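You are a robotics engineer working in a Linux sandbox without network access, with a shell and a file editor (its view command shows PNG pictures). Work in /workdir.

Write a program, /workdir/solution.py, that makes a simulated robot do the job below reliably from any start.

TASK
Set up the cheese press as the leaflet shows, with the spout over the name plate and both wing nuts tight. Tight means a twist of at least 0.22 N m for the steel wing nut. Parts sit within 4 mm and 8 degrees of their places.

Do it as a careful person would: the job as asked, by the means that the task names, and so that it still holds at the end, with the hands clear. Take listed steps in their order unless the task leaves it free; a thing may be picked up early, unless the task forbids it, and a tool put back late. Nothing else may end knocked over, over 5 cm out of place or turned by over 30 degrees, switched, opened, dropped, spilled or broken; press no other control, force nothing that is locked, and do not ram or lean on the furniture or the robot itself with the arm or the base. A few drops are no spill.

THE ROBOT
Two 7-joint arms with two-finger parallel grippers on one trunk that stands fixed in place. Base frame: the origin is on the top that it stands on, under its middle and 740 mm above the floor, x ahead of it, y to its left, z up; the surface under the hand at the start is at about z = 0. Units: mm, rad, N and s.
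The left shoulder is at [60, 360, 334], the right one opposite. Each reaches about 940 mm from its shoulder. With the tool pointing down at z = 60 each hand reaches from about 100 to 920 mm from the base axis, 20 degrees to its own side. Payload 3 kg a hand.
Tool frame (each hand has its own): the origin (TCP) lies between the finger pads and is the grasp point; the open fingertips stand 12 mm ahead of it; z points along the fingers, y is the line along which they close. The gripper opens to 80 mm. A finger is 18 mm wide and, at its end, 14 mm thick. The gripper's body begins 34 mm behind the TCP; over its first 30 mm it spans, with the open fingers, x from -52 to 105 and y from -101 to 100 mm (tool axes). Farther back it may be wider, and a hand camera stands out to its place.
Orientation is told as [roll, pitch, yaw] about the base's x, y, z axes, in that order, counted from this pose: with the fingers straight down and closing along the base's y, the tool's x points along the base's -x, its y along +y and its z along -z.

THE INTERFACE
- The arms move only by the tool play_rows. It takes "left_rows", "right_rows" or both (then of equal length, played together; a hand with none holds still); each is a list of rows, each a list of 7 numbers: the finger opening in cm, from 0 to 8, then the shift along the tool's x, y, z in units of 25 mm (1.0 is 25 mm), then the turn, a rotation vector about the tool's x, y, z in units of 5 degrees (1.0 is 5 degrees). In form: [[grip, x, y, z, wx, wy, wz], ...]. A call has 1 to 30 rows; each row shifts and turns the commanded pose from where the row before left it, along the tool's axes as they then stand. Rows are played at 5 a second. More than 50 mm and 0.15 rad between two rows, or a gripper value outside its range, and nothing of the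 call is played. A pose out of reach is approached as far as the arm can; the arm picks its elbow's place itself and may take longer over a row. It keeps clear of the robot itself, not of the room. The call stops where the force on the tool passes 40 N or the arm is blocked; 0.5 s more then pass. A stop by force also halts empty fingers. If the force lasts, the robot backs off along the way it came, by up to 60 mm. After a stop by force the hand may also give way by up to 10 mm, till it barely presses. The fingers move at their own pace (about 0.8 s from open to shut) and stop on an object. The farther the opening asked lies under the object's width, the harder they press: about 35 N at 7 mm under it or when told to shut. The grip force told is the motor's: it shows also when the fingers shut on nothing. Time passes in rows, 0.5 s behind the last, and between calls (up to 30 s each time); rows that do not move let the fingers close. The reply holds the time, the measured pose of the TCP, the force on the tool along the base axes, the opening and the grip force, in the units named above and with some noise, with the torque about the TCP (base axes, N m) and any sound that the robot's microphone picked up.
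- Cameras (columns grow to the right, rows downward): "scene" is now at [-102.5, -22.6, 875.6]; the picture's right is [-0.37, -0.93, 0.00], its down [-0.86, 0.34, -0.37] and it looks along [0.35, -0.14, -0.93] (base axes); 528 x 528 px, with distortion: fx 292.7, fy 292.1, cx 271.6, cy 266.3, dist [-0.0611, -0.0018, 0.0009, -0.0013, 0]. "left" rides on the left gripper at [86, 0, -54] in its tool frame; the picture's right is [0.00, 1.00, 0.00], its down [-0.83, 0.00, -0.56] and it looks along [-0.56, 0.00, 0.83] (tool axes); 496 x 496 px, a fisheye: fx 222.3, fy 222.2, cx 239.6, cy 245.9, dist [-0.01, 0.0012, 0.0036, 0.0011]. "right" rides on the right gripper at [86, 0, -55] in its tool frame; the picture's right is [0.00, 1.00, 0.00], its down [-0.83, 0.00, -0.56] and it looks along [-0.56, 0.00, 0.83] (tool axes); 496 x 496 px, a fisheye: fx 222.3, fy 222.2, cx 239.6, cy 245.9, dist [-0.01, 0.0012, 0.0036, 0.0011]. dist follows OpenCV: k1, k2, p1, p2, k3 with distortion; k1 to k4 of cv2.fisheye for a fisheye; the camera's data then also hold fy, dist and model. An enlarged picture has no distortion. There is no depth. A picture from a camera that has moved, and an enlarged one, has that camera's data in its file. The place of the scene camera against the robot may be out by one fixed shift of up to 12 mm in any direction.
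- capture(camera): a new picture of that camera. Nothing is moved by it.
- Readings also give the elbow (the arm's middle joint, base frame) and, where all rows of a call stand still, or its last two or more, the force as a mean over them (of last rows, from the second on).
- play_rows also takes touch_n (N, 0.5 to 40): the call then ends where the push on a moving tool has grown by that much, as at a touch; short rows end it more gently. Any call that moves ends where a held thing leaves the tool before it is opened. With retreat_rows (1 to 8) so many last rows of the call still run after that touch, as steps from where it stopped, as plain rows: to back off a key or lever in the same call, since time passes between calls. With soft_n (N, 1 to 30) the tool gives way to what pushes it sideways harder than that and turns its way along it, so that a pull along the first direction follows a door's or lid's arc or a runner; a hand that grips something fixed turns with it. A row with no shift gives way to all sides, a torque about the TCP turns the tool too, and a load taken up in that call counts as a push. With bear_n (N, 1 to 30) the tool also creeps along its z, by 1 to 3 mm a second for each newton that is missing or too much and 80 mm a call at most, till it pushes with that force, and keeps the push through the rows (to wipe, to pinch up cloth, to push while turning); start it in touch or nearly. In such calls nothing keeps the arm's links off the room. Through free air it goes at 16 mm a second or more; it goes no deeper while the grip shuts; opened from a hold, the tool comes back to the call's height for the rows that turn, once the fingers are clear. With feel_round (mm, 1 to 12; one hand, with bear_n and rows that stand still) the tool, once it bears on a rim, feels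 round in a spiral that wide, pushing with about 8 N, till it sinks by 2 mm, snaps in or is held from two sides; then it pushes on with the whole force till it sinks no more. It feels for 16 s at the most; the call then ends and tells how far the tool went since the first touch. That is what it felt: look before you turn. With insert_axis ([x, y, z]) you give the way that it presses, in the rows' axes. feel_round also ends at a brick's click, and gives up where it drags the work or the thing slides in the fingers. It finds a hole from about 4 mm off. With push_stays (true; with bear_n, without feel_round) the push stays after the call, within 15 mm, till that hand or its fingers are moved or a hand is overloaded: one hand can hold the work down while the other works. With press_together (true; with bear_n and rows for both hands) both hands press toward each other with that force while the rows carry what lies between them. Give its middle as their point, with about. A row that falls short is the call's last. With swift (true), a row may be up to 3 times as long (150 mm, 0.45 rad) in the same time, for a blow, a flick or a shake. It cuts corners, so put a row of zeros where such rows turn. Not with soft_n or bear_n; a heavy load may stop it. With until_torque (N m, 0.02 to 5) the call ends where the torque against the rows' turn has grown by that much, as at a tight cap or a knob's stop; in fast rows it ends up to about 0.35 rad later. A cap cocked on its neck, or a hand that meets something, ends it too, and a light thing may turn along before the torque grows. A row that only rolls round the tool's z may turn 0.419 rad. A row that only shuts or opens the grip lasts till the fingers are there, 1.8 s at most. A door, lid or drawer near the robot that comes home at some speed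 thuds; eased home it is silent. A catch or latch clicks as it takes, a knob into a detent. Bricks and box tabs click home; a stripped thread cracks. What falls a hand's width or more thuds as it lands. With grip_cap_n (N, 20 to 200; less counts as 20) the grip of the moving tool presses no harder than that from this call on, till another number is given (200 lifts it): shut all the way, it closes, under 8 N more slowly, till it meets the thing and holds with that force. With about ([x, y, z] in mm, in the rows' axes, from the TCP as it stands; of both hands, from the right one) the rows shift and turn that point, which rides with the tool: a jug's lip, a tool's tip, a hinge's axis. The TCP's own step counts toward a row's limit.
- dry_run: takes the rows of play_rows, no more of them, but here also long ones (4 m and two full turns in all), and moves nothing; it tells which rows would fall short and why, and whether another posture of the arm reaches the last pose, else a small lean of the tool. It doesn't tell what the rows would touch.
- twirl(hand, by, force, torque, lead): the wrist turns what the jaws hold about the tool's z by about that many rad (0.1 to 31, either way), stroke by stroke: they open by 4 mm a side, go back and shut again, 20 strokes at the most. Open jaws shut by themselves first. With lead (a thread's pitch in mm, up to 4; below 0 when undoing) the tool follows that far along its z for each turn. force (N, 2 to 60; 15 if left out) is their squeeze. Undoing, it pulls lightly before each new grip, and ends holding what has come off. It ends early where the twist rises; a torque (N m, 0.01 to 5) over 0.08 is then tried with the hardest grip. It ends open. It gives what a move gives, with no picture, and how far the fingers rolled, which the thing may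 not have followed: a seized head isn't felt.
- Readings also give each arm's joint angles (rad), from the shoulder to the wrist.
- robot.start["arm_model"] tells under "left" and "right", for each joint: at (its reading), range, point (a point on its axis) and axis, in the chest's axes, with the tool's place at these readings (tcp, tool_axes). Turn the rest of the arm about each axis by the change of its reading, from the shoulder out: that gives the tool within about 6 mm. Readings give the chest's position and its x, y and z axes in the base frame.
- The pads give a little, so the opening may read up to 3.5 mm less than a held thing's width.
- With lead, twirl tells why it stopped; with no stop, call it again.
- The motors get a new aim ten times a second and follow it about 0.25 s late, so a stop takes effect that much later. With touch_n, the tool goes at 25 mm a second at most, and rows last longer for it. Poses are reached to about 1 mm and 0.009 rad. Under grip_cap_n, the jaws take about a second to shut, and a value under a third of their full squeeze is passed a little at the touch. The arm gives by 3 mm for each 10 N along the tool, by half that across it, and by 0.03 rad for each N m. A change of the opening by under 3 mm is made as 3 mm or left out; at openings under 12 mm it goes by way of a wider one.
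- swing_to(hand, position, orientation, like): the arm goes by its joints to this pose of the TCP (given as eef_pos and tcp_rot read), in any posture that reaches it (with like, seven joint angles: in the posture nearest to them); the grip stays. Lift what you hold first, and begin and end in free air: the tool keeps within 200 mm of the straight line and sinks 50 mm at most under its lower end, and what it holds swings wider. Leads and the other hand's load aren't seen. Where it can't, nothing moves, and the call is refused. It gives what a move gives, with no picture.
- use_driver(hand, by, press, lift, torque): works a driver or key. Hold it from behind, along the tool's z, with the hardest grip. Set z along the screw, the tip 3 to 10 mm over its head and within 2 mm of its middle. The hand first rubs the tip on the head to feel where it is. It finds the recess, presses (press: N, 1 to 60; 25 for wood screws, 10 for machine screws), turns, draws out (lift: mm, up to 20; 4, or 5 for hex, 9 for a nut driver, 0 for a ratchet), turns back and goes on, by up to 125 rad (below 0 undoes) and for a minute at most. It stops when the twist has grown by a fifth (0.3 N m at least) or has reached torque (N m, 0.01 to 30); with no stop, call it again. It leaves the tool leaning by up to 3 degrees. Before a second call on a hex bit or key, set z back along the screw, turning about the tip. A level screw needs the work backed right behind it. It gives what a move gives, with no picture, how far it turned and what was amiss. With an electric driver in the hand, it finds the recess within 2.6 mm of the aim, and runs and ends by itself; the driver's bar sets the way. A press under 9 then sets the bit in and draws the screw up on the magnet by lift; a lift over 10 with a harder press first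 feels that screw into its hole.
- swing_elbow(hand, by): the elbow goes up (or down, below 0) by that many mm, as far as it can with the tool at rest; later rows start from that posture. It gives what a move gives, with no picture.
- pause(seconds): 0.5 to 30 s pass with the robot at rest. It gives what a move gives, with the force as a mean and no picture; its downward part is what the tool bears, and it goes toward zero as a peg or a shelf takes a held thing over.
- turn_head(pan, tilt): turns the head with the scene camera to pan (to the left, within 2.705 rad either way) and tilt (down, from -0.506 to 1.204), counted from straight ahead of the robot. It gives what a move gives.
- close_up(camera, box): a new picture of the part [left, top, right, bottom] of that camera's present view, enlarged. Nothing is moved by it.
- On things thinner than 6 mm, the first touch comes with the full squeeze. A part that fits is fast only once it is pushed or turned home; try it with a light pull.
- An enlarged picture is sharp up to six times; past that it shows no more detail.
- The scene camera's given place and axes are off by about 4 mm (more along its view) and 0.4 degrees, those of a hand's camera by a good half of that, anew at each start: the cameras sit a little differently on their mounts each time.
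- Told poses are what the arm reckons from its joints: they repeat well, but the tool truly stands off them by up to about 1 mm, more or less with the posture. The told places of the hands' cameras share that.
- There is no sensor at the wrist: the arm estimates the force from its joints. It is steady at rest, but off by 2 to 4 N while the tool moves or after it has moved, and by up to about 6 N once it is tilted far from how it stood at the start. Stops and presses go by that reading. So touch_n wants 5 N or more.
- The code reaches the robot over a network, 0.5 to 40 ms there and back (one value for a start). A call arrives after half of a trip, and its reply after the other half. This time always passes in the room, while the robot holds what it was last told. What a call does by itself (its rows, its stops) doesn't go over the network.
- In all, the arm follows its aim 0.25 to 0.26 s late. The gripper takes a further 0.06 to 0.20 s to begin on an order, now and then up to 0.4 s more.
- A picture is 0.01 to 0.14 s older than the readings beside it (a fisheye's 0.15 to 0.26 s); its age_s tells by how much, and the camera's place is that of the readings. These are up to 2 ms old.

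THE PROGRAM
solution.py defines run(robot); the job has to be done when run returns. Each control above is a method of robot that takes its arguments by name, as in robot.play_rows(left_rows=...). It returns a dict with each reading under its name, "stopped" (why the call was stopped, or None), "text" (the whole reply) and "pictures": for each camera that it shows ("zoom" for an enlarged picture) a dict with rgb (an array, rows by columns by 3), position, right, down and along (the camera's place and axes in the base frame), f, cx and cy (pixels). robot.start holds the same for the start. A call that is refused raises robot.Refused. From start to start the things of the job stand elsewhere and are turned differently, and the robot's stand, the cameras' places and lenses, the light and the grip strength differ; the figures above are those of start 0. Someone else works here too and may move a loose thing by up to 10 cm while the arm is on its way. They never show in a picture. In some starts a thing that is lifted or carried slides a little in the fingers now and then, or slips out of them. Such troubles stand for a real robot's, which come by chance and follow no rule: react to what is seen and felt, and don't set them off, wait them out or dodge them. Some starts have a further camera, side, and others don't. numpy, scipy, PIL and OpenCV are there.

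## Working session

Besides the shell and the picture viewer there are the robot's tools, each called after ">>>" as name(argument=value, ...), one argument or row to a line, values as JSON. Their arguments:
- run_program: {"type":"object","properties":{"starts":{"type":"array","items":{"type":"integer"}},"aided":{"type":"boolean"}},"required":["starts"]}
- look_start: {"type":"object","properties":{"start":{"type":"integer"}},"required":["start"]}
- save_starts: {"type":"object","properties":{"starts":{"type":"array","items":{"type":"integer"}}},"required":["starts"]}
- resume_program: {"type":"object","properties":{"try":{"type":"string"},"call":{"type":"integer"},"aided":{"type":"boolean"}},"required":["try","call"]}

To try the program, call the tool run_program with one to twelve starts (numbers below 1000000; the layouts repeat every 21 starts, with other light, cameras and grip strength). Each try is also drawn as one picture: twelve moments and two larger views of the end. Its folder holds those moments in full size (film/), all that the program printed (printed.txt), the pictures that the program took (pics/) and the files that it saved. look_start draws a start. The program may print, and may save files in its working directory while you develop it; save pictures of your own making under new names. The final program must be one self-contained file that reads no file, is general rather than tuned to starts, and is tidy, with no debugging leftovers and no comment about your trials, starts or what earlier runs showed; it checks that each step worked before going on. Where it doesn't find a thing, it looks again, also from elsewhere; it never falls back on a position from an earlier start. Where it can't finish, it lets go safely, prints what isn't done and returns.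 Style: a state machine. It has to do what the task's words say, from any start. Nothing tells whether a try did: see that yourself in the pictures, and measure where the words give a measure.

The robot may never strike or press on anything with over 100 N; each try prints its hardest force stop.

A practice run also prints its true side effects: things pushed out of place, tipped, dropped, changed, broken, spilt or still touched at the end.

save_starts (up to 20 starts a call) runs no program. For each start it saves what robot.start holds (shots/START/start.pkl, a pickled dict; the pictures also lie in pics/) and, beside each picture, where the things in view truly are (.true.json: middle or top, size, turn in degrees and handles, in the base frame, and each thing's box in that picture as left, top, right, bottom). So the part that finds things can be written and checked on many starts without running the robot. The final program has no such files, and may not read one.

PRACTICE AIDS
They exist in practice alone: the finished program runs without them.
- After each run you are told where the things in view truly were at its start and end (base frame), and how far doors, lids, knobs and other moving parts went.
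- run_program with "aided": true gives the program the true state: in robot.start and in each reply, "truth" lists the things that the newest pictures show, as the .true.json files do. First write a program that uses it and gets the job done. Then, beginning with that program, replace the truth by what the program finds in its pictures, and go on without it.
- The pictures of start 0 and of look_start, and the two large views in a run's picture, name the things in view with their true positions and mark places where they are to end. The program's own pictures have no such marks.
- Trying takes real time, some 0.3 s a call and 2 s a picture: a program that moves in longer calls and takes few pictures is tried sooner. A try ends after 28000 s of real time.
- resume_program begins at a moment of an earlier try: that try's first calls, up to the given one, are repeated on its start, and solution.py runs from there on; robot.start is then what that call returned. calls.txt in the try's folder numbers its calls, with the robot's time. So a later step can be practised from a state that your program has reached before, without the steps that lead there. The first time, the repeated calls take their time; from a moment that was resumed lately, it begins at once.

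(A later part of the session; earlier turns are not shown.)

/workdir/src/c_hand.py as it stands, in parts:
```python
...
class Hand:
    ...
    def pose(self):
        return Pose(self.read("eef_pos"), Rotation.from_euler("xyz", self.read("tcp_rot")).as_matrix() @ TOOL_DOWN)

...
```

>>> run_program(
  starts=[65,69,70,71,74,75,77,78,79,80,81,82],
  aided=true,
)

```text
start 65: the program ran to its end; ended at 679 s after 714 calls; force stops 7, the hardest at 169 N; side effects: none; picture: runs/036_start65/film.png
truly, at the start (base frame, mm): press base middle [323.0, -91.0, 110.0], turned 180.0 degrees; drip tray middle [237.0, 161.0, 10.0], turned -107.0 degrees; curd hoop middle [415.0, -306.0, 38.0], turned 151.0 degrees; follower disc middle [427.0, -473.0, 18.0], turned -86.0 degrees; pusher block middle [471.0, 132.0, 26.0], turned 176.0 degrees; press beam middle [306.0, -595.0, 11.0], turned 178.0 degrees; press spring middle [14.0, -191.0, 16.0], turned -29.0 degrees; press spring middle [129.0, -505.0, 16.0], turned -149.0 degrees; steel wing nut middle [220.0, -527.0, 9.0], turned -8.0 degrees; steel wing nut middle [305.0, -285.0, 9.0], turned 93.0 degrees; cheese press leaflet middle [625.0, -430.0, 133.0], turned -99.0 degrees; canning jar middle [620.0, -730.0, 63.0], turned -104.0 degrees
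truly, at the end (base frame, mm): press base middle [323.0, -91.0, 110.0], turned 180.0 degrees; drip tray middle [323.0, -76.0, 42.0], turned 179.0 degrees; curd hoop middle [323.0, -91.0, 74.0], turned -173.0 degrees; follower disc middle [323.0, -91.0, 101.0], turned 21.0 degrees; pusher block middle [323.0, -91.0, 122.0], turned 162.0 degrees; press beam middle [323.0, -91.0, 159.0], turned 180.0 degrees; press spring middle [235.0, -91.0, 186.0], turned -31.0 degrees; press spring middle [411.0, -91.0, 186.0], turned -14.0 degrees; steel wing nut middle [234.0, -90.0, 221.0], turned 101.0 degrees; steel wing nut middle [411.0, -91.0, 221.0], turned -93.0 degrees
carry: the right arm was hindered: stopped (right hand): the held thing left the tool; the commanded pose is now the measured one
carry: the right arm was hindered: stopped (right hand): the held thing left the tool; the commanded pose is now the measured one
seat: the left arm was hindered: stopped in row 7 (left hand): the held thing left the tool; the commanded pose is now the measured one
carry: the wing nut has slipped out
survey: the left arm was hindered: stopped (left hand): the force on the tool passed its limit at 67 N (the readings are from after the stop); the commanded pose is now the measured one
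survey: the left arm was hindered: stopped (left hand): the force on the tool passed its limit at 77 N (the readings are from after the stop); the commanded pose is now the measured one
survey: the left arm was hindered: stopped (left hand): the force on the tool passed its limit at 169 N (the readings are from after the stop); the commanded pose is now the measured one
survey: the left arm was hindered: stopped (left hand): the force on the tool passed its limit at 65 N (the readings are from after the stop); the commanded pose is now the measured one
survey: the left arm was hindered: stopped (left hand): the force on the tool passed its limit at 74 N (the readings are from after the stop); the commanded pose is now the measured one
survey: the left arm was hindered: stopped (left hand): the force on the tool passed its limit at 66 N (the readings are from after the stop); the commanded pose is now the measured one
survey: the left arm was hindered: stopped (left hand): the force on the tool passed its limit at 66 N (the readings are from after the stop); the commanded pose is now the measured one
Not done: the wing nut is not in place; the wing nuts are not known to be tight

start 69: the program ran to its end; ended at 957 s after 793 calls; force stops 0; side effects: none; picture: runs/036_start69/film.png
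truly, at the start (base frame, mm): press base middle [482.0, 425.0, 110.0], turned 103.0 degrees; drip tray middle [148.0, 556.0, 10.0], turned 18.0 degrees; curd hoop middle [372.0, 53.0, 38.0], turned -92.0 degrees; follower disc middle [446.0, -57.0, 18.0], turned -86.0 degrees; pusher block middle [451.0, 191.0, 26.0], turned 27.0 degrees; press beam middle [216.0, 6.0, 11.0], turned -108.0 degrees; press spring middle [315.0, 246.0, 16.0], turned -147.0 degrees; press spring middle [116.0, 158.0, 16.0], turned 75.0 degrees; steel wing nut middle [228.0, -246.0, 9.0], turned 65.0 degrees; steel wing nut middle [285.0, -187.0, 9.0], turned -5.0 degrees; cheese press leaflet middle [621.0, 25.0, 133.0], turned -92.0 degrees; canning jar middle [620.0, -330.0, 63.0], turned -104.0 degrees; canning jar middle [690.0, 680.0, 84.0], turned -76.0 degrees
truly, at the end (base frame, mm): press base middle [482.0, 425.0, 110.0], turned 103.0 degrees; drip tray middle [496.0, 428.0, 41.0], turned 103.0 degrees; curd hoop middle [482.0, 423.0, 73.0], turned -177.0 degrees; follower disc middle [482.0, 424.0, 101.0], turned -17.0 degrees; pusher block middle [482.0, 425.0, 121.0], turned 56.0 degrees; press beam middle [481.0, 425.0, 158.0], turned -78.0 degrees; press spring middle [501.0, 339.0, 187.0], turned -15.0 degrees; press spring middle [462.0, 511.0, 184.0], turned 159.0 degrees; steel wing nut middle [463.0, 511.0, 212.0], turned 29.0 degrees; steel wing nut middle [501.0, 339.0, 214.0], turned 168.0 degrees
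approach: the follower is not where it was seen
The cheese press is set up, and both wing nuts are tight.

start 70: the program ran to its end; ended at 908 s after 772 calls; force stops 0; side effects: none; picture: runs/036_start70/film.png
truly, at the start (base frame, mm): press base middle [372.0, 57.0, 110.0], turned -101.0 degrees; drip tray middle [488.0, 326.0, 10.0], turned -3.0 degrees; curd hoop middle [156.0, 8.0, 38.0], turned -175.0 degrees; follower disc middle [352.0, -332.0, 18.0], turned 178.0 degrees; pusher block middle [196.0, 112.0, 26.0], turned -167.0 degrees; press beam middle [439.0, -213.0, 11.0], turned 90.0 degrees; press spring middle [68.0, -104.0, 16.0], turned 14.0 degrees; press spring middle [351.0, -233.0, 16.0], turned 72.0 degrees; steel wing nut middle [256.0, -179.0, 9.0], turned 43.0 degrees; steel wing nut middle [318.0, -180.0, 9.0], turned -104.0 degrees; cheese press leaflet middle [617.0, -192.0, 133.0], turned -87.0 degrees; canning jar middle [620.0, -530.0, 63.0], turned -104.0 degrees; canning jar middle [690.0, 480.0, 84.0], turned -76.0 degrees
truly, at the end (base frame, mm): press base middle [372.0, 57.0, 110.0], turned -101.0 degrees; drip tray middle [359.0, 59.0, 42.0], turned -102.0 degrees; curd hoop middle [372.0, 58.0, 73.0], turned -179.0 degrees; follower disc middle [371.0, 58.0, 101.0], turned -46.0 degrees; pusher block middle [372.0, 58.0, 121.0], turned 140.0 degrees; press beam middle [373.0, 57.0, 158.0], turned 79.0 degrees; press spring middle [355.0, -29.0, 185.0], turned 33.0 degrees; press spring middle [389.0, 143.0, 186.0], turned 90.0 degrees; steel wing nut middle [355.0, -30.0, 213.0], turned -17.0 degrees; steel wing nut middle [390.0, 143.0, 213.0], turned -163.0 degrees
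grasp: the left arm was hindered: stopped in row 5 (left hand): the held thing left the tool; the commanded pose is now the measured one
The cheese press is set up, and both wing nuts are tight.

start 71: the program ran to its end; ended at 991 s after 1012 calls; force stops 6, the hardest at 213 N; side effects: none; picture: runs/036_start71/film.png
truly, at the start (base frame, mm): press base middle [284.0, -100.0, 110.0], turned 6.0 degrees; drip tray middle [162.0, 152.0, 10.0], turned 90.0 degrees; curd hoop middle [366.0, -308.0, 38.0], turned -92.0 degrees; follower disc middle [159.0, -543.0, 18.0], turned -42.0 degrees; pusher block middle [549.0, -31.0, 26.0], turned 29.0 degrees; press beam middle [349.0, -476.0, 11.0], turned 15.0 degrees; press spring middle [209.0, -266.0, 16.0], turned -60.0 degrees; press spring middle [258.0, -346.0, 16.0], turned -101.0 degrees; steel wing nut middle [155.0, -245.0, 9.0], turned 98.0 degrees; steel wing nut middle [426.0, -592.0, 9.0], turned 131.0 degrees; cheese press leaflet middle [602.0, -322.0, 133.0], turned -82.0 degrees; canning jar middle [620.0, -730.0, 63.0], turned -104.0 degrees; canning jar middle [690.0, 280.0, 84.0], turned -76.0 degrees
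truly, at the end (base frame, mm): press base middle [284.0, -100.0, 110.0], turned 6.0 degrees; drip tray middle [285.0, -113.0, 42.0], turned 6.0 degrees; curd hoop middle [284.0, -100.0, 74.0], turned -79.0 degrees; follower disc middle [283.0, -100.0, 101.0], turned 80.0 degrees; pusher block middle [283.0, -101.0, 122.0], turned 66.0 degrees; press beam middle [283.0, -100.0, 159.0], turned 6.0 degrees; press spring middle [371.0, -91.0, 186.0], turned -38.0 degrees; press spring middle [196.0, -109.0, 186.0], turned -126.0 degrees; steel wing nut middle [565.0, 69.0, 7.0], turned -102.0 degrees; steel wing nut middle [196.0, -109.0, 221.0], turned 159.0 degrees
carry: the right arm was hindered: stopped (right hand): the held thing left the tool; the commanded pose is now the measured one
carry: the right arm was hindered: stopped (right hand): the held thing left the tool; the commanded pose is now the measured one
grasp: the jaws missed the wing nut
carry: the right arm was hindered: stopped (right hand): the held thing left the tool; the commanded pose is now the measured one
seat: the press is not where it was seen
carry: the right arm was hindered: stopped (right hand): the held thing left the tool; the commanded pose is now the measured one
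choose: no arm can move the wing nut
carry: the right arm was hindered: stopped (right hand): the held thing left the tool; the commanded pose is now the measured one
approach: the wing nut is not where it was seen
approach: the wing nut is not where it was seen
survey: the left arm was hindered: stopped (left hand): the force on the tool passed its limit at 132 N (the readings are from after the stop); the commanded pose is now the measured one
survey: the left arm was hindered: stopped (left hand): the force on the tool passed its limit at 79 N (the readings are from after the stop); the commanded pose is now the measured one
survey: the left arm was hindered: stopped (left hand): the force on the tool passed its limit at 183 N (the readings are from after the stop); the commanded pose is now the measured one
survey: the left arm was hindered: stopped (left hand): the force on the tool passed its limit at 213 N (the readings are from after the stop); the commanded pose is now the measured one
survey: the left arm was hindered: stopped (left hand): the force on the tool passed its limit at 73 N (the readings are from after the stop); the commanded pose is now the measured one
survey: the left arm was hindered: stopped (left hand): the force on the tool passed its limit at 78 N (the readings are from after the stop); the commanded pose is now the measured one
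Not done: the wing nut is not in place; the wing nuts are not known to be tight

start 74: the program ran to its end; ended at 490 s after 496 calls; force stops 0; side effects: sk press nut0 is still touched; picture: runs/036_start74/film.png
truly, at the start (base frame, mm): press base middle [198.0, -12.0, 110.0], turned 176.0 degrees; drip tray middle [286.0, 243.0, 10.0], turned -22.0 degrees; curd hoop middle [351.0, -289.0, 38.0], turned 21.0 degrees; follower disc middle [276.0, -513.0, 18.0], turned 5.0 degrees; pusher block middle [540.0, 77.0, 26.0], turned -47.0 degrees; press beam middle [484.0, -162.0, 11.0], turned -90.0 degrees; press spring middle [296.0, -423.0, 16.0], turned -54.0 degrees; press spring middle [411.0, -93.0, 16.0], turned -124.0 degrees; steel wing nut middle [178.0, -283.0, 9.0], turned -90.0 degrees; steel wing nut middle [255.0, -173.0, 9.0], turned -64.0 degrees; cheese press leaflet middle [645.0, -315.0, 133.0], turned -95.0 degrees; canning jar middle [620.0, -630.0, 63.0], turned -104.0 degrees
truly, at the end (base frame, mm): press base middle [198.0, -12.0, 110.0], turned 176.0 degrees; drip tray middle [199.0, 1.0, 42.0], turned 176.0 degrees; curd hoop middle [198.0, -12.0, 74.0], turned 49.0 degrees; follower disc middle [197.0, -13.0, 101.0], turned -42.0 degrees; pusher block middle [198.0, -13.0, 122.0], turned -80.0 degrees; press beam middle [197.0, -11.0, 159.0], turned 176.0 degrees; press spring middle [111.0, -6.0, 186.0], turned -163.0 degrees; press spring middle [286.0, -18.0, 186.0], turned -102.0 degrees; steel wing nut middle [176.0, -282.0, 237.0], turned -81.0 degrees; steel wing nut middle [286.0, -17.0, 221.0], turned -154.0 degrees
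carry: there is no way to put the wing nut down
carry: there is no way to put the wing nut down
carry: there is no way to put the wing nut down
carry: there is no way to put the wing nut down
carry: there is no way to put the wing nut down
carry: there is no way to put the wing nut down
carry: there is no way to put the wing nut down
carry: there is no way to put the wing nut down
carry: there is no way to put the wing nut down
carry: there is no way to put the wing nut down
give up: there is no way to put the wing nut down
Not done: the wing nut is not in place; the wing nuts are not known to be tight

start 75: the program ran to its end; ended at 1097 s after 931 calls; force stops 0; side effects: none; picture: runs/036_start75/film.png
truly, at the start (base frame, mm): press base middle [373.0, 246.0, 110.0], turned 180.0 degrees; drip tray middle [233.0, 495.0, 10.0], turned 84.0 degrees; curd hoop middle [378.0, 29.0, 38.0], turned 162.0 degrees; follower disc middle [336.0, -136.0, 18.0], turned -7.0 degrees; pusher block middle [385.0, 441.0, 26.0], turned -124.0 degrees; press beam middle [232.0, 27.0, 11.0], turned -76.0 degrees; press spring middle [120.0, 173.0, 16.0], turned -132.0 degrees; press spring middle [187.0, -125.0, 16.0], turned -91.0 degrees; steel wing nut middle [128.0, 35.0, 9.0], turned -29.0 degrees; steel wing nut middle [451.0, -116.0, 9.0], turned 108.0 degrees; cheese press leaflet middle [623.0, 77.0, 133.0], turned -91.0 degrees; canning jar middle [690.0, 680.0, 84.0], turned -76.0 degrees
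truly, at the end (base frame, mm): press base middle [372.0, 246.0, 110.0], turned 180.0 degrees; drip tray middle [374.0, 260.0, 41.0], turned 179.0 degrees; curd hoop middle [373.0, 245.0, 73.0], turned 170.0 degrees; follower disc middle [373.0, 245.0, 101.0], turned 24.0 degrees; pusher block middle [372.0, 244.0, 121.0], turned -95.0 degrees; press beam middle [372.0, 246.0, 158.0], turned -1.0 degrees; press spring middle [285.0, 247.0, 185.0], turned -143.0 degrees; press spring middle [460.0, 245.0, 186.0], turned -54.0 degrees; steel wing nut middle [284.0, 247.0, 212.0], turned -172.0 degrees; steel wing nut middle [460.0, 245.0, 213.0], turned 26.0 degrees
grasp: the right arm was hindered: stopped in row 7 (right hand): the held thing left the tool; the commanded pose is now the measured one
grasp: the right arm was hindered: stopped in row 5 (right hand): the held thing left the tool; the commanded pose is now the measured one
seat: the press is not where it was seen
seat: the press is not where it was seen
The cheese press is set up, and both wing nuts are tight.

start 77: the program ran to its end; ended at 893 s after 736 calls; force stops 0; side effects: none; picture: runs/036_start77/film.png
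truly, at the start (base frame, mm): press base middle [336.0, 162.0, 110.0], turned -104.0 degrees; drip tray middle [248.0, 457.0, 10.0], turned -70.0 degrees; curd hoop middle [138.0, 176.0, 38.0], turned -57.0 degrees; follower disc middle [405.0, -261.0, 18.0], turned -117.0 degrees; pusher block middle [441.0, 474.0, 26.0], turned -58.0 degrees; press beam middle [290.0, -133.0, 11.0], turned -91.0 degrees; press spring middle [176.0, -208.0, 16.0], turned -32.0 degrees; press spring middle [236.0, -209.0, 16.0], turned 45.0 degrees; steel wing nut middle [224.0, -112.0, 9.0], turned -97.0 degrees; steel wing nut middle [413.0, -63.0, 9.0], turned 137.0 degrees; cheese press leaflet middle [616.0, -44.0, 133.0], turned -93.0 degrees; canning jar middle [690.0, 580.0, 84.0], turned -76.0 degrees; canning jar middle [540.0, 780.0, 63.0], turned -104.0 degrees; canning jar middle [680.0, 700.0, 63.0], turned -90.0 degrees; canning jar middle [620.0, -430.0, 63.0], turned -104.0 degrees
truly, at the end (base frame, mm): press base middle [336.0, 162.0, 110.0], turned -104.0 degrees; drip tray middle [321.0, 166.0, 41.0], turned -104.0 degrees; curd hoop middle [336.0, 163.0, 73.0], turned -46.0 degrees; follower disc middle [336.0, 164.0, 101.0], turned -101.0 degrees; pusher block middle [335.0, 164.0, 121.0], turned 167.0 degrees; press beam middle [336.0, 161.0, 158.0], turned -105.0 degrees; press spring middle [313.0, 77.0, 185.0], turned -16.0 degrees; press spring middle [358.0, 247.0, 186.0], turned 52.0 degrees; steel wing nut middle [358.0, 248.0, 213.0], turned 22.0 degrees; steel wing nut middle [314.0, 77.0, 212.0], turned -92.0 degrees
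The cheese press is set up, and both wing nuts are tight.

start 78: the program ran to its end; ended at 719 s after 645 calls; force stops 0; side effects: none; picture: runs/036_start78/film.png
truly, at the start (base frame, mm): press base middle [387.0, 276.0, 110.0], turned 76.0 degrees; drip tray middle [435.0, 552.0, 10.0], turned 17.0 degrees; curd hoop middle [381.0, 63.0, 38.0], turned -77.0 degrees; follower disc middle [434.0, -103.0, 18.0], turned -112.0 degrees; pusher block middle [223.0, 182.0, 26.0], turned 106.0 degrees; press beam middle [247.0, 1.0, 11.0], turned -71.0 degrees; press spring middle [74.0, 204.0, 16.0], turned 110.0 degrees; press spring middle [120.0, -16.0, 16.0], turned 80.0 degrees; steel wing nut middle [84.0, 158.0, 9.0], turned -21.0 degrees; steel wing nut middle [238.0, -244.0, 9.0], turned 94.0 degrees; cheese press leaflet middle [651.0, 2.0, 133.0], turned -93.0 degrees
truly, at the end (base frame, mm): press base middle [387.0, 276.0, 110.0], turned 76.0 degrees; drip tray middle [401.0, 274.0, 42.0], turned 77.0 degrees; curd hoop middle [387.0, 277.0, 74.0], turned -36.0 degrees; follower disc middle [387.0, 277.0, 101.0], turned -86.0 degrees; pusher block middle [387.0, 277.0, 122.0], turned -76.0 degrees; press beam middle [387.0, 276.0, 159.0], turned 77.0 degrees; press spring middle [94.0, 178.0, 9.0], turned -131.0 degrees; press spring middle [366.0, 191.0, 186.0], turned 110.0 degrees; steel wing nut middle [81.0, 158.0, 8.0], turned -22.0 degrees; steel wing nut middle [238.0, -244.0, 9.0], turned 94.0 degrees
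grasp: the right arm was hindered: stopped in row 5 (right hand): the held thing left the tool; the commanded pose is now the measured one
choose: no arm can move the spring
choose: no arm can move the spring
choose: no arm can move the spring
choose: no arm can move the spring
choose: no arm can move the spring
choose: no arm can move the spring
choose: no arm can move the spring
choose: no arm can move the spring
choose: no arm can move the spring
Not done: the spring is not in place; the wing nut is not in place; the wing nut is not in place; the wing nuts are not known to be tight

start 79: the program ran to its end; ended at 968 s after 792 calls; force stops 0; side effects: none; picture: runs/036_start79/film.png
truly, at the start (base frame, mm): press base middle [350.0, 180.0, 110.0], turned 22.0 degrees; drip tray middle [253.0, 460.0, 10.0], turned -52.0 degrees; curd hoop middle [390.0, -74.0, 38.0], turned -2.0 degrees; follower disc middle [189.0, -82.0, 18.0], turned -176.0 degrees; pusher block middle [420.0, 395.0, 26.0], turned 79.0 degrees; press beam middle [203.0, -326.0, 11.0], turned -61.0 degrees; press spring middle [296.0, 23.0, 16.0], turned 32.0 degrees; press spring middle [221.0, 4.0, 16.0], turned -97.0 degrees; steel wing nut middle [316.0, -167.0, 9.0], turned -18.0 degrees; steel wing nut middle [479.0, -139.0, 9.0], turned 90.0 degrees; cheese press leaflet middle [638.0, 6.0, 133.0], turned -94.0 degrees; canning jar middle [620.0, -430.0, 63.0], turned -104.0 degrees; canning jar middle [690.0, 580.0, 84.0], turned -76.0 degrees
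truly, at the end (base frame, mm): press base middle [349.0, 181.0, 110.0], turned 22.0 degrees; drip tray middle [355.0, 167.0, 42.0], turned 22.0 degrees; curd hoop middle [350.0, 182.0, 73.0], turned -7.0 degrees; follower disc middle [350.0, 181.0, 101.0], turned 119.0 degrees; pusher block middle [350.0, 181.0, 121.0], turned -22.0 degrees; press beam middle [350.0, 182.0, 158.0], turned 22.0 degrees; press spring middle [430.0, 213.0, 185.0], turned 16.0 degrees; press spring middle [268.0, 148.0, 186.0], turned -74.0 degrees; steel wing nut middle [268.0, 148.0, 213.0], turned 143.0 degrees; steel wing nut middle [431.0, 214.0, 212.0], turned 31.0 degrees
The cheese press is set up, and both wing nuts are tight.

start 80: the program ran to its end; ended at 1467 s after 1169 calls; force stops 0; side effects: none; picture: runs/036_start80/film.png
truly, at the start (base frame, mm): press base middle [380.0, 171.0, 110.0], turned -81.0 degrees; drip tray middle [341.0, 485.0, 10.0], turned -72.0 degrees; curd hoop middle [390.0, -69.0, 38.0], turned -97.0 degrees; follower disc middle [345.0, -249.0, 18.0], turned -171.0 degrees; pusher block middle [163.0, 141.0, 26.0], turned -161.0 degrees; press beam middle [106.0, -66.0, 11.0], turned 101.0 degrees; press spring middle [272.0, -86.0, 16.0], turned -163.0 degrees; press spring middle [197.0, 221.0, 16.0], turned -179.0 degrees; steel wing nut middle [232.0, -306.0, 9.0], turned 37.0 degrees; steel wing nut middle [210.0, -34.0, 9.0], turned 51.0 degrees; cheese press leaflet middle [637.0, -124.0, 133.0], turned -94.0 degrees; canning jar middle [620.0, -430.0, 63.0], turned -104.0 degrees; canning jar middle [690.0, 580.0, 84.0], turned -76.0 degrees
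truly, at the end (base frame, mm): press base middle [375.0, 165.0, 110.0], turned -84.0 degrees; drip tray middle [361.0, 164.0, 41.0], turned -83.0 degrees; curd hoop middle [374.0, 165.0, 73.0], turned -66.0 degrees; follower disc middle [374.0, 165.0, 101.0], turned -127.0 degrees; pusher block middle [375.0, 165.0, 121.0], turned -171.0 degrees; press beam middle [375.0, 165.0, 158.0], turned 96.0 degrees; press spring middle [384.0, 77.0, 185.0], turned -136.0 degrees; press spring middle [366.0, 252.0, 186.0], turned 163.0 degrees; steel wing nut middle [384.0, 77.0, 212.0], turned -72.0 degrees; steel wing nut middle [365.0, 252.0, 213.0], turned -115.0 degrees
grasp: the left arm was hindered: stopped in row 7 (left hand): the held thing left the tool; the commanded pose is now the measured one
The cheese press is set up, and both wing nuts are tight.

start 81: the program ran to its end; ended at 683 s after 666 calls; force stops 0; side effects: none; picture: runs/036_start81/film.png
truly, at the start (base frame, mm): press base middle [234.0, -178.0, 110.0], turned 0.0 degrees; drip tray middle [174.0, 36.0, 10.0], turned 157.0 degrees; curd hoop middle [399.0, -363.0, 38.0], turned -120.0 degrees; follower disc middle [85.0, -567.0, 18.0], turned 142.0 degrees; pusher block middle [479.0, -249.0, 26.0], turned 93.0 degrees; press beam middle [288.0, -440.0, 11.0], turned -87.0 degrees; press spring middle [270.0, -682.0, 16.0], turned -43.0 degrees; press spring middle [211.0, -417.0, 16.0], turned -175.0 degrees; steel wing nut middle [433.0, -551.0, 9.0], turned 52.0 degrees; steel wing nut middle [227.0, -585.0, 9.0], turned 105.0 degrees; canning jar middle [690.0, 180.0, 84.0], turned -76.0 degrees
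truly, at the end (base frame, mm): press base middle [234.0, -178.0, 110.0], turned 0.0 degrees; drip tray middle [234.0, -193.0, 42.0], turned 0.0 degrees; curd hoop middle [235.0, -178.0, 74.0], turned -143.0 degrees; follower disc middle [235.0, -178.0, 101.0], turned -174.0 degrees; pusher block middle [234.0, -178.0, 122.0], turned 86.0 degrees; press beam middle [234.0, -178.0, 159.0], turned 0.0 degrees; press spring middle [147.0, -178.0, 186.0], turned 77.0 degrees; press spring middle [322.0, -178.0, 186.0], turned 127.0 degrees; steel wing nut middle [146.0, -178.0, 215.0], turned 128.0 degrees; steel wing nut middle [322.0, -179.0, 221.0], turned -89.0 degrees
approach: the pusher is not where it was seen
tighten: the right arm was hindered: stopped in row 2 (left hand): the arm was blocked (arm near the other arm); the commanded pose is now the measured one
survey: the right arm was hindered: stopped in row 1 (left hand): the arm was blocked (arm near the other arm); the commanded pose is now the measured one
survey: the right arm was hindered: stopped in row 1 (left hand): the arm was blocked (arm near the other arm); the commanded pose is now the measured one
survey: the right arm was hindered: stopped in row 1 (left hand): the arm was blocked (arm near the other arm); the commanded pose is now the measured one
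survey: the right arm was hindered: stopped in row 1 (left hand): the arm was blocked (arm near the other arm); the commanded pose is now the measured one
survey: the right arm was hindered: stopped in row 1 (left hand): the arm was blocked (arm near the other arm); the commanded pose is now the measured one
survey: the right arm was hindered: stopped in row 1 (left hand): the arm was blocked (arm near the other arm); the commanded pose is now the measured one
survey: the right arm was hindered: stopped in row 1 (left hand): the arm was blocked (arm near the other arm); the commanded pose is now the measured one
survey: the right arm was hindered: stopped in row 1 (left hand): the arm was blocked (arm near the other arm); the commanded pose is now the measured one
survey: the right arm was hindered: stopped in row 1 (left hand): the arm was blocked (arm near the other arm); the commanded pose is now the measured one
give up: the right arm was hindered: stopped in row 1 (left hand): the arm was blocked (arm near the other arm); the commanded pose is now the measured one
Not done: the wing nuts are not known to be tight

start 82: the program ran to its end; ended at 1169 s after 1227 calls; force stops 0; side effects: none; picture: runs/036_start82/film.png
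truly, at the start (base frame, mm): press base middle [219.0, 22.0, 110.0], turned 17.0 degrees; drip tray middle [432.0, 278.0, 10.0], turned -146.0 degrees; curd hoop middle [385.0, -202.0, 38.0], turned -166.0 degrees; follower disc middle [98.0, -191.0, 18.0], turned -43.0 degrees; pusher block middle [442.0, -2.0, 26.0], turned 99.0 degrees; press beam middle [256.0, -300.0, 11.0], turned -99.0 degrees; press spring middle [327.0, -344.0, 16.0], turned 100.0 degrees; press spring middle [484.0, -297.0, 16.0], turned 86.0 degrees; steel wing nut middle [480.0, -169.0, 9.0], turned 6.0 degrees; steel wing nut middle [334.0, -458.0, 9.0], turned -145.0 degrees; cheese press leaflet middle [621.0, -299.0, 133.0], turned -91.0 degrees; canning jar middle [690.0, 380.0, 84.0], turned -76.0 degrees; canning jar middle [620.0, -630.0, 63.0], turned -104.0 degrees
truly, at the end (base frame, mm): press base middle [219.0, 22.0, 110.0], turned 17.0 degrees; drip tray middle [223.0, 10.0, 42.0], turned 17.0 degrees; curd hoop middle [219.0, 25.0, 74.0], turned -128.0 degrees; follower disc middle [218.0, 25.0, 101.0], turned -37.0 degrees; pusher block middle [218.0, 26.0, 122.0], turned 103.0 degrees; press beam middle [218.0, 22.0, 159.0], turned -163.0 degrees; press spring middle [302.0, 48.0, 186.0], turned 120.0 degrees; press spring middle [134.0, -3.0, 186.0], turned 163.0 degrees; steel wing nut middle [289.0, 35.0, 181.0], turned 85.0 degrees; steel wing nut middle [134.0, -3.0, 221.0], turned -104.0 degrees
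check: the beam is not seen at its place
seat: the wing nut does not go in
seat: the right arm was hindered: stopped in row 2 (right hand): the held thing left the tool; the commanded pose is now the measured one
seat: the wing nut has slipped out
approach: the wing nut is not where it was seen
survey: the wing nut is not to be seen
approach: the wing nut is not where it was seen
survey: the wing nut is not to be seen
approach: the wing nut is not where it was seen
survey: the wing nut is not to be seen
approach: the wing nut is not where it was seen
approach: the wing nut is not where it was seen
Not done: the wing nut is not in place; the wing nuts are not known to be tight
```

```bash
cd /workdir; python3 dev/sm.py 036; cat > dev/f.sh <<'E'
grep -v "pic \|cpu\|locate\|=found\|=clutter" | sed "s/T\[[^]]*\]//; s/; the commanded pose.*'\]/]/; s/(the readings[^]]*//; s/ \[\] / /; s/   */ /g" | cut -c1-${1:-200}
E
grep -m2 -B3 "passed its limit" runs/036_start65/log.txt | sh dev/f.sh 250; grep -m1 "=clutter" runs/036_start65/log.txt | cut -c1-40;  grep -m1 -B3 "passed its limit" runs/036_start71/log.txt | sh dev/f.sh 250; grep -m1 "=clutter" runs/036_start71/log.txt | cut -c1-40; ls runs/036_start65/film | head -20
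```

```text
036_start65 [F2 #592 survey/8] [F1 #612 survey/8] [F1 #632 survey/8] [F3 #652 survey/8] [F1 #672 survey/8] [F1 #692 survey/8] [F1 #712 survey/8] drip[ 0.2 -1. ] -1° curd[0. 0.] foll[0. 0.] push[0. 0.]
036_start69 drip[-0.2 -0.3] 0° curd[-1.9  0.4] foll[-1.   0.2] push[0. 0.]
036_start70 drip[0.8 0.9] -1° curd[-1.  -0.2] foll[-0.8 -1.2] push[-1.  -0.2]
036_start71 [F2 #914 survey/8] [F3 #933 survey/8] [F4 #952 survey/8] [F3 #971 survey/8] [F2 #990 survey/8] [F4 #1010 survey/8] drip[-0.4  1. ] 0° curd[0. 0.] foll[-1.   0.1] push[-1.1 -0.9]
036_start74 drip[-0.1  1. ] 0° curd[0. 0.] foll[0.9 1.1] push[-0.1  1. ]
036_start75 drip[-1.8 -0. ] -1° curd[-1.  1.] foll[-1.  1.] push[-0.  2.]
036_start77 drip[-0.3 -1.5] 0° curd[-1.  -0.2] foll[-1.9 -0.5] push[-1.7 -1.5]
036_start78 drip[ 1.2 -0.1] 1° curd[1.  0.2] foll[1.  0.2] push[1.  0.2]
036_start79 drip[ 0.3 -1.2] 0° curd[1.3 0.6] foll[ 0.9 -0.4] push[ 0.9 -0.4]
036_start80 drip[-0.7 -0. ] 1° curd[-0.1 -1. ] foll[-0.1 -1. ] push[0. 0.]
036_start81 [F2 #596 tighten/9] [F2 #598 recover/9] [F2 #603 survey/9] [F3 #610 survey/9] [F3 #617 survey/9] [F3 #624 survey/9] [F1 #626 recover/9] [F2 #631 survey/9] [F2 #638 survey/9] [F2 #645 survey/9] [F2 #652 survey/9] [F2 #659 survey/9] [F2 #665 give_up/9] drip[ 0. -1.] 0° curd[1. 0.] foll[1. 0.] push[0. 
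036_start82 drip[0.3 1.4] 0° curd[0.9 2.9] foll[-0.1  3.2] push[0.2 4.1]
 #592 swing l t581.5 p[368.3, 524.1, 619.8] r[0.026, 0.349, 0.485] F[2.1, -1.2, -0.1] g56.4/0 ['stopped (left hand): the force on the tool passed its limit at 67 N ] qerr 0.04 [-0.52 -0.28 0.04 1.58 -0.02 2.2 -0.02]
!! survey: the left arm was hindered: stopped (left hand): the force on the tool passed its limit at 67 N 
=clutter 569.0 [[562.0, 500.0, 2.0, 48.0
 #914 swing l t913.4 p[370.3, 522.1, 621.2] r[-0.007, 0.348, 0.48] F[-1.6, -0.5, -0.9] g55.8/0 ['stopped (left hand): the force on the tool passed its limit at 132 N ] qerr 0.09 [-0.46 -0.28 -0.02 1.57 0. 2.2 0.01]
=clutter 568.0 [[562.0, 502.0, 2.0, 48.0
00_0s.png
01_34s.png
02_70s.png
03_92s.png
04_133s.png
05_166s.png
06_232s.png
07_289s.png
08_412s.png
09_515s.png
10_669s.png
11_679s.png
```

```bash
cd /workdir && wc -l src/*.py && ls runs | tail -30 && ls runs/036_start65 runs/036_start65/film
```

```text
   118 src/a_head.py
   166 src/b_kin.py
   139 src/c_hand.py
   219 src/d_plan.py
   144 src/e_shape.py
   188 src/f_see.py
   165 src/g_kind.py
   178 src/h_find.py
   193 src/i_room.py
   682 src/j_job.py
  2192 total
032_start0
032_start28
032_start3
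032_start35
033_start0
034_start34
035_start1
035_start10
035_start11
035_start12
035_start13
035_start2
035_start3
035_start4
035_start5
035_start6
035_start8
035_start9
036_start65
036_start69
036_start70
036_start71
036_start74
036_start75
036_start77
036_start78
036_start79
036_start80
036_start81
036_start82
runs/036_start65:
calls.txt
film
film.png
log.txt
pics
printed.txt
rec.pkl
solution.py
states.pkl

runs/036_start65/film:
00_0s.png
01_34s.png
02_70s.png
03_92s.png
04_133s.png
05_166s.png
06_232s.png
07_289s.png
08_412s.png
09_515s.png
10_669s.png
11_679s.png
```

```bash
cd /workdir && cat src/a_head.py src/i_room.py
```

```text
"""Sets up the cheese press: tray, hoop, follower, pusher, beam, two springs and two wing nuts.

Units are mm, rad and N; poses are (position, rotation matrix) in the base frame.
"""
from contextlib import suppress
from dataclasses import dataclass, field
from enum import Enum, auto

import cv2
import numpy as np
from scipy.spatial.transform import Rotation

# ---------------------------------------------------------------------------------------------
# Sizes of the parts
# ---------------------------------------------------------------------------------------------
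BOARD_HALF, BOARD_TOP = (125.0, 85.0), 32.0
ROD_X, ROD_R, ROD_TOP = 88.0, 4.0, 220.0
PEGS, PEG_TOP = [(x, y, 0.0) for x in (-51, 51) for y in (-51, 51)], 44.0
TRAY_R, TRAY_TOP, TRAY_FLOOR, SPOUT_END = 66.0, 20.0, 4.0, 94.0
HOOP_R, HOOP_WALL, HOOP_TOP, CURD_TOP = 46.0, 3.0, 75.0, 48.0
DISC_R, DISC_TOP, KNOB_R, KNOB_TOP = 41.4, 11.5, 11.7, 35.0
PUSHER_R, PUSHER_TOP = 20.8, 52.0
BEAM_HALF, BEAM_TOP, BEAM_HOLE_R = (110.0, 17.0), 22.0, 4.5
SPRING_R, SPRING_BORE_R, SPRING_TOP = 9.0, 4.7, 32.0
BOSS_R, BOSS_TOP, WING_TIP, WING_GRIP, WING_TOP = 8.4, 11.5, 21.0, 16.5, 23.0

UP = np.array([0.0, 0.0, 1.0])
TOOL_DOWN = np.diag([-1.0, 1.0, -1.0])


class Trouble(Exception):
    """A step did not work; the state machine decides what to try next."""


class Hindered(Trouble):
    """An arm was stopped, or fell short of its aim."""

    def __init__(self, hand, why):
        super().__init__(f"the {hand.side} arm was hindered: {why}")
        self.hand = hand


class Refusal(Trouble):
    """The robot refused a call, and nothing moved."""


# ---------------------------------------------------------------------------------------------
# Geometry
# ---------------------------------------------------------------------------------------------
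def turn(axis, angle):
    return Rotation.from_rotvec(np.asarray(axis, float) * angle).as_matrix()


def yawed(angle):
    return turn(UP, angle)


def tool_down(yaw, lean=0.0):
    """Fingers down; a positive lean lifts the camera and swings the fingers toward its side."""
    return yawed(yaw) @ TOOL_DOWN @ turn((0, 1, 0), lean)


def turn_between(a, b):
    """The rotation vector from a to b, in the axes of a."""
    return Rotation.from_matrix(a.T @ b).as_rotvec()


def wrap(angle, period=2 * np.pi):
    return (angle + period / 2) % period - period / 2


def heading(vector):
    return np.arctan2(vector[1], vector[0])


def unit(vector):
    return vector / np.linalg.norm(vector, axis=-1, keepdims=True)


def at_height(point, z):
    return np.array([point[0], point[1], z], float)


def circle(radius, z, count, x=0.0, y=0.0):
    angle = np.arange(count) * 2 * np.pi / count
    return np.column_stack([x + radius * np.cos(angle), y + radius * np.sin(angle), np.full(count, z)])


@dataclass
class Pose:
    p: np.ndarray
    R: np.ndarray

    def __matmul__(self, other):
        return Pose(self.p + self.R @ other.p, self.R @ other.R)

    def apply(self, points):
        return np.asarray(points, float) @ self.R.T + self.p

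    def inverse(self):
        return Pose(-self.R.T @ self.p, self.R.T)

    def shifted(self, by):
        return Pose(self.p + by, self.R)

    def apart(self, other):
        """The distance and the angle to the other pose."""
        return np.linalg.norm(self.p - other.p), np.linalg.norm(turn_between(self.R, other.R))

    @property
    def yaw(self):
        return heading(self.R[:, 0])


def flat(x, y, z=0.0, yaw=0.0):
    return Pose(np.array([x, y, z], float), yawed(yaw))




# ---------------------------------------------------------------------------------------------
# The hand cameras
# ---------------------------------------------------------------------------------------------
CAMERA = np.array([86.0, 0.0, -54.0])
# The borders of one finger's black pad in the tool frame, with the jaws wide open.
PAD_LINES = np.array([[(7.5, 50.1, -3.95), (8.0, 49.75, 8.1)], [(5.8, 48.95, -4.9), (-8.7, 48.95, -4.9)],
                      [(7.45, 43, 10.6), (7.45, 48, 10.6)], [(-9.95, 42, -4.85), (-9.95, 48, -4.85)]])
PADS = marks(*(line(a * (1, side, 1), b * (1, side, 1), NONE, NONE, 0.6) for a, b in PAD_LINES for side in (1, -1)))


class Eye:
    """A hand's camera, with the shift that corrects its told place."""

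    def __init__(self, hand):
        self.hand, self.shift = hand, NONE

    def view(self, picture):
        return View.of(picture, self.hand.pose.R @ self.shift, gripper_shape(self.hand.gap).at(self.hand.pose))

    def wide(self):
        self.hand.link.call("pause", seconds=0.5)
        return self.view(self.hand.link.call("capture", camera=self.hand.side)["pictures"][self.hand.side])

    def zoom(self, wide, points):
        pixels, last = wide.project(points)[0], len(wide.tone) - 1
        half = np.clip(np.ptp(pixels, axis=0).max() / 2, 25, last / 2)
        middle = np.clip((pixels.min(0) + pixels.max(0)) / 2, half, last - half)
        region = [int(value) for value in (*(middle - half), *(middle + half))]
        return self.view(self.hand.link.call("close_up", camera=self.hand.side, box=region)["pictures"]["zoom"])

    def views(self, wide, shape, margin):
        """An enlarged view of the shape if it shows small; else the wide one, and enlarged ones of its small pieces."""
        def small(hulls, size):
            grown = [np.vstack([hull + shift for shift in circle(margin, 0, 4)]) for hull in hulls]
            shown = [(points, *wide.project(points)) for points in grown]
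            return [self.zoom(wide, points) for points, pixels, inside in shown
                    if inside.all() and np.ptp(pixels, axis=0).max() < size]

        return small([shape.corners], 200) or [wide, *small(shape.hulls, 80)]

    def plan_view(self):
        wide = self.wide()
        x, y = wide.camera.p[:2].round()
        outward = 1 if self.hand.side == "left" else -1
        tiles = [self.zoom(wide, circle(325, 0, 8, x + dx, y + outward * dy)[1::2])
                 for dx in (-170, 230) for dy in (-480, -90, 300)]
        return plan_view([wide, *tiles], (-100, 900), (y - 660, y + 660))

    def calibrate(self):
        """Finds the camera's true place from where it sees the open fingers."""
        self.hand.jaws(80)
        self.shift = NONE
        view = self.zoom(self.wide(), self.hand.pose.apply([(0, -58, 0), (0, 58, 0)]))
        view.cover, tool = NOTHING, self.hand.pose
        fit = max((refine(PADS, tool @ flat(0, y, z), [view], np.array([4, 4, 4, 0, 0, 0.0]), 2.5, tool.R)
                   for y in (-3, 0, 3) for z in (-3, 0, 3)), key=lambda fit: fit.match)
        if fit.match < 0.6:
            raise Trouble(f"the {self.hand.side} camera does not show the fingers")
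        self.shift = -tool.inverse().apply(fit.pose.p)


# ---------------------------------------------------------------------------------------------
# What is known of the room
# ---------------------------------------------------------------------------------------------
BACK_WALL = prism(1275, 0, 0, 2000, 0, (500, 2000))
WALL_SHELF = prism(1160, 0, 520, 2000, 0, (500, 2000))
UNSURVEYED = prism(400, 0, 0, 270, 0, (250, 2000))


class Room:
    def __init__(self):
        self.table = None
        self.leaflet = None
        self.base = None
        self.clutter = []
        self.loose = []
        self.placed = []
        self.doubted = []

    @property
    def press(self):
        return [self.base, *self.placed]

    @property
    def things(self):
        return [thing for thing in (self.leaflet, *self.press, *self.loose) if thing]

    def cover(self, *left_out):
        return together(thing.shape for thing in self.things if thing not in left_out)

    def solids(self):
        """The solids that the arms keep clear of, by the thing that they belong to."""
        solids = {thing: thing.solids for thing in (*self.loose, *self.placed)}
        rest = UNSURVEYED if self.table is None else prism(0, self.table + WALL_GAP + 1000, 0, 2000, 0, (2000, 1000))
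        solids["room"] = [BACK_WALL, WALL_SHELF, rest, *self.clutter]
        if self.base:
            solids["board"], solids["rods"] = self.base.solids[:1], self.base.solids[1:]
            solids["pegs"] = [prism(*peg[:2], 0, PEG_TOP, 4) for peg in self.base.pose.apply(PEGS)]
        if self.leaflet:
            pose = self.leaflet.pose
            solids["leaflet"] = [prism(*pose.p[:2], 0, 268, 4, (214, 96.5), pose.yaw, 0.58)]
        return solids

    def move_press(self, change):
        for thing in self.press:
            thing.pose = change @ thing.pose

    def fit_press(self, views, reach, cover=NOTHING):
        """Fits the base with all that is on it; it counts as moved only if it is seen well."""
        pose = self.base.pose
        whole = together(thing.shape for thing in self.press).at(pose.inverse())
        fit = locate(whole, [pose], views, reach, ON_TABLE, cover + self.cover(*self.press))
        if fit.match > SEEN and fit.count > 40:
            self.move_press(fit.pose @ pose.inverse())
            return True
        return False

    def greyness(self, view, side):
        """By how much the middle of a long side of the base is less yellow than its ends; nan if it is hidden."""
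        def yellowness(xs):
            points = self.base.pose.apply([(x, side * (BOARD_HALF[1] + 2), z) for x in xs for z in (11, 16, 21)])
            pixels, shown = view.project(points)
            shown &= ~(view.cover + self.cover(self.base)).hides(view.camera.p, points)
            return np.median(sample(view.tone, pixels[None, shown])[0, :, 2]) if shown.mean() > 0.3 else np.nan

        return yellowness([*range(-112, -66, 4), *range(68, 113, 4)]) - yellowness(range(-44, 45, 4))

    def refit(self, thing, views, reach):
        """Fits a thing to close views near where it was seen, in its other rests too; tells whether it is there."""
        kind, cover = thing.kind, self.cover(thing, *([self.base] if thing.on_press else []))
        spot = flat(*thing.middle[:2])

        def fit_near(guesses):
            freedom = ROUND_ON_TABLE if kind.is_round and abs(guesses[0].R[2, 2]) > 0.99 else ON_TABLE
            rough = locate(kind.shape, guesses if freedom[5] else guesses[:1], views, reach, freedom, cover)
            return refine(kind.shape, rough.pose, views, freedom, 2, cover=cover)

        fit = fit_near([spot @ flat(0, 0, 0, yaw * reach / kind.size) @ spot.inverse() @ thing.pose for yaw in (0, -0.6, 0.6)])
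        for rest in kind.rests if fit.match < SURE and not thing.on_press else ():
            other = fit_near([spot @ spin @ rest.pose for spin in yaws(int(kind.size))])
            fit = other if other.match > fit.match + 0.05 else fit
        doubts = sum(k is kind and np.linalg.norm(p - thing.middle) < 15 for k, p in self.doubted)
        if fit.match < SEEN * 0.9 ** doubts:
            return False
        thing.pose = fit.pose
        return True

    def survey(self, views, wanted):
        """Finds the base, the wanted kinds and what else stands on the table."""
        charts = [Chart(view) for view in views]
        if self.table is None:
            self.table = charts[0].left_edge()
        self.loose, self.clutter, known = [], [], []

        def look_for(kind, count=1):
            found = pick_out(kind, count, charts, self.table, known, self.doubted) if count else []
            known.extend(found)
            return found

        self.leaflet = next(iter(look_for(LEAFLET)), self.leaflet)
        if self.base is None:
            self.base = next(iter(look_for(BASE)), None)
        elif not self.fit_press(views, 8):
            for base in pick_out(BASE, 1, charts, self.table, known):
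                turned = wrap(base.pose.yaw - self.base.pose.yaw, np.pi)
                self.move_press(flat(*base.pose.p, self.base.pose.yaw + turned) @ self.base.pose.inverse())
        if self.base:
            known.extend(thing for thing in self.press if thing not in known)
            for chart in charts:
                chart.account_for(together(thing.shape for thing in self.press), 6)
        for kinds, width in (((TRAY, HOOP, BEAM, FOLLOWER), 62), ((SPRING, NUT, PUSHER), 18)):
            for kind in kinds:
                self.loose += look_for(kind, wanted.count(kind))
            self.clutter += [solid for chart in charts for solid in chart.clutter(self.table, width)]

    def free_spots(self, thing, count):
        """Well spread places on the table with room for the thing, each with its cost."""
        spots = np.array([(x, y, 10.0) for x in range(170, 621, 30) for y in range(-660, 661, 30)])
        solids = [solid for owner, own in self.solids().items() if owner is not thing for solid in own]
        free = prism_distance(spots, solids + ROBOT_SOLIDS) - thing.kind.size
        cost = (np.linalg.norm(spots[:, :2] - (400, 0.4 * self.base.pose.p[1]), axis=1) / 130
                + np.maximum(0, 70 - free) / 25)
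        cost[(free < 15) | ~on_table(spots, self.table, thing.kind.size + 60)] = np.inf
        found = []
        while len(found) < count and np.isfinite(cost.min()):
            best = cost.argmin()
            found.append((spots[best, :2], cost[best]))
            cost[np.linalg.norm(spots - spots[best], axis=1) < 110] = np.inf
        return found
```

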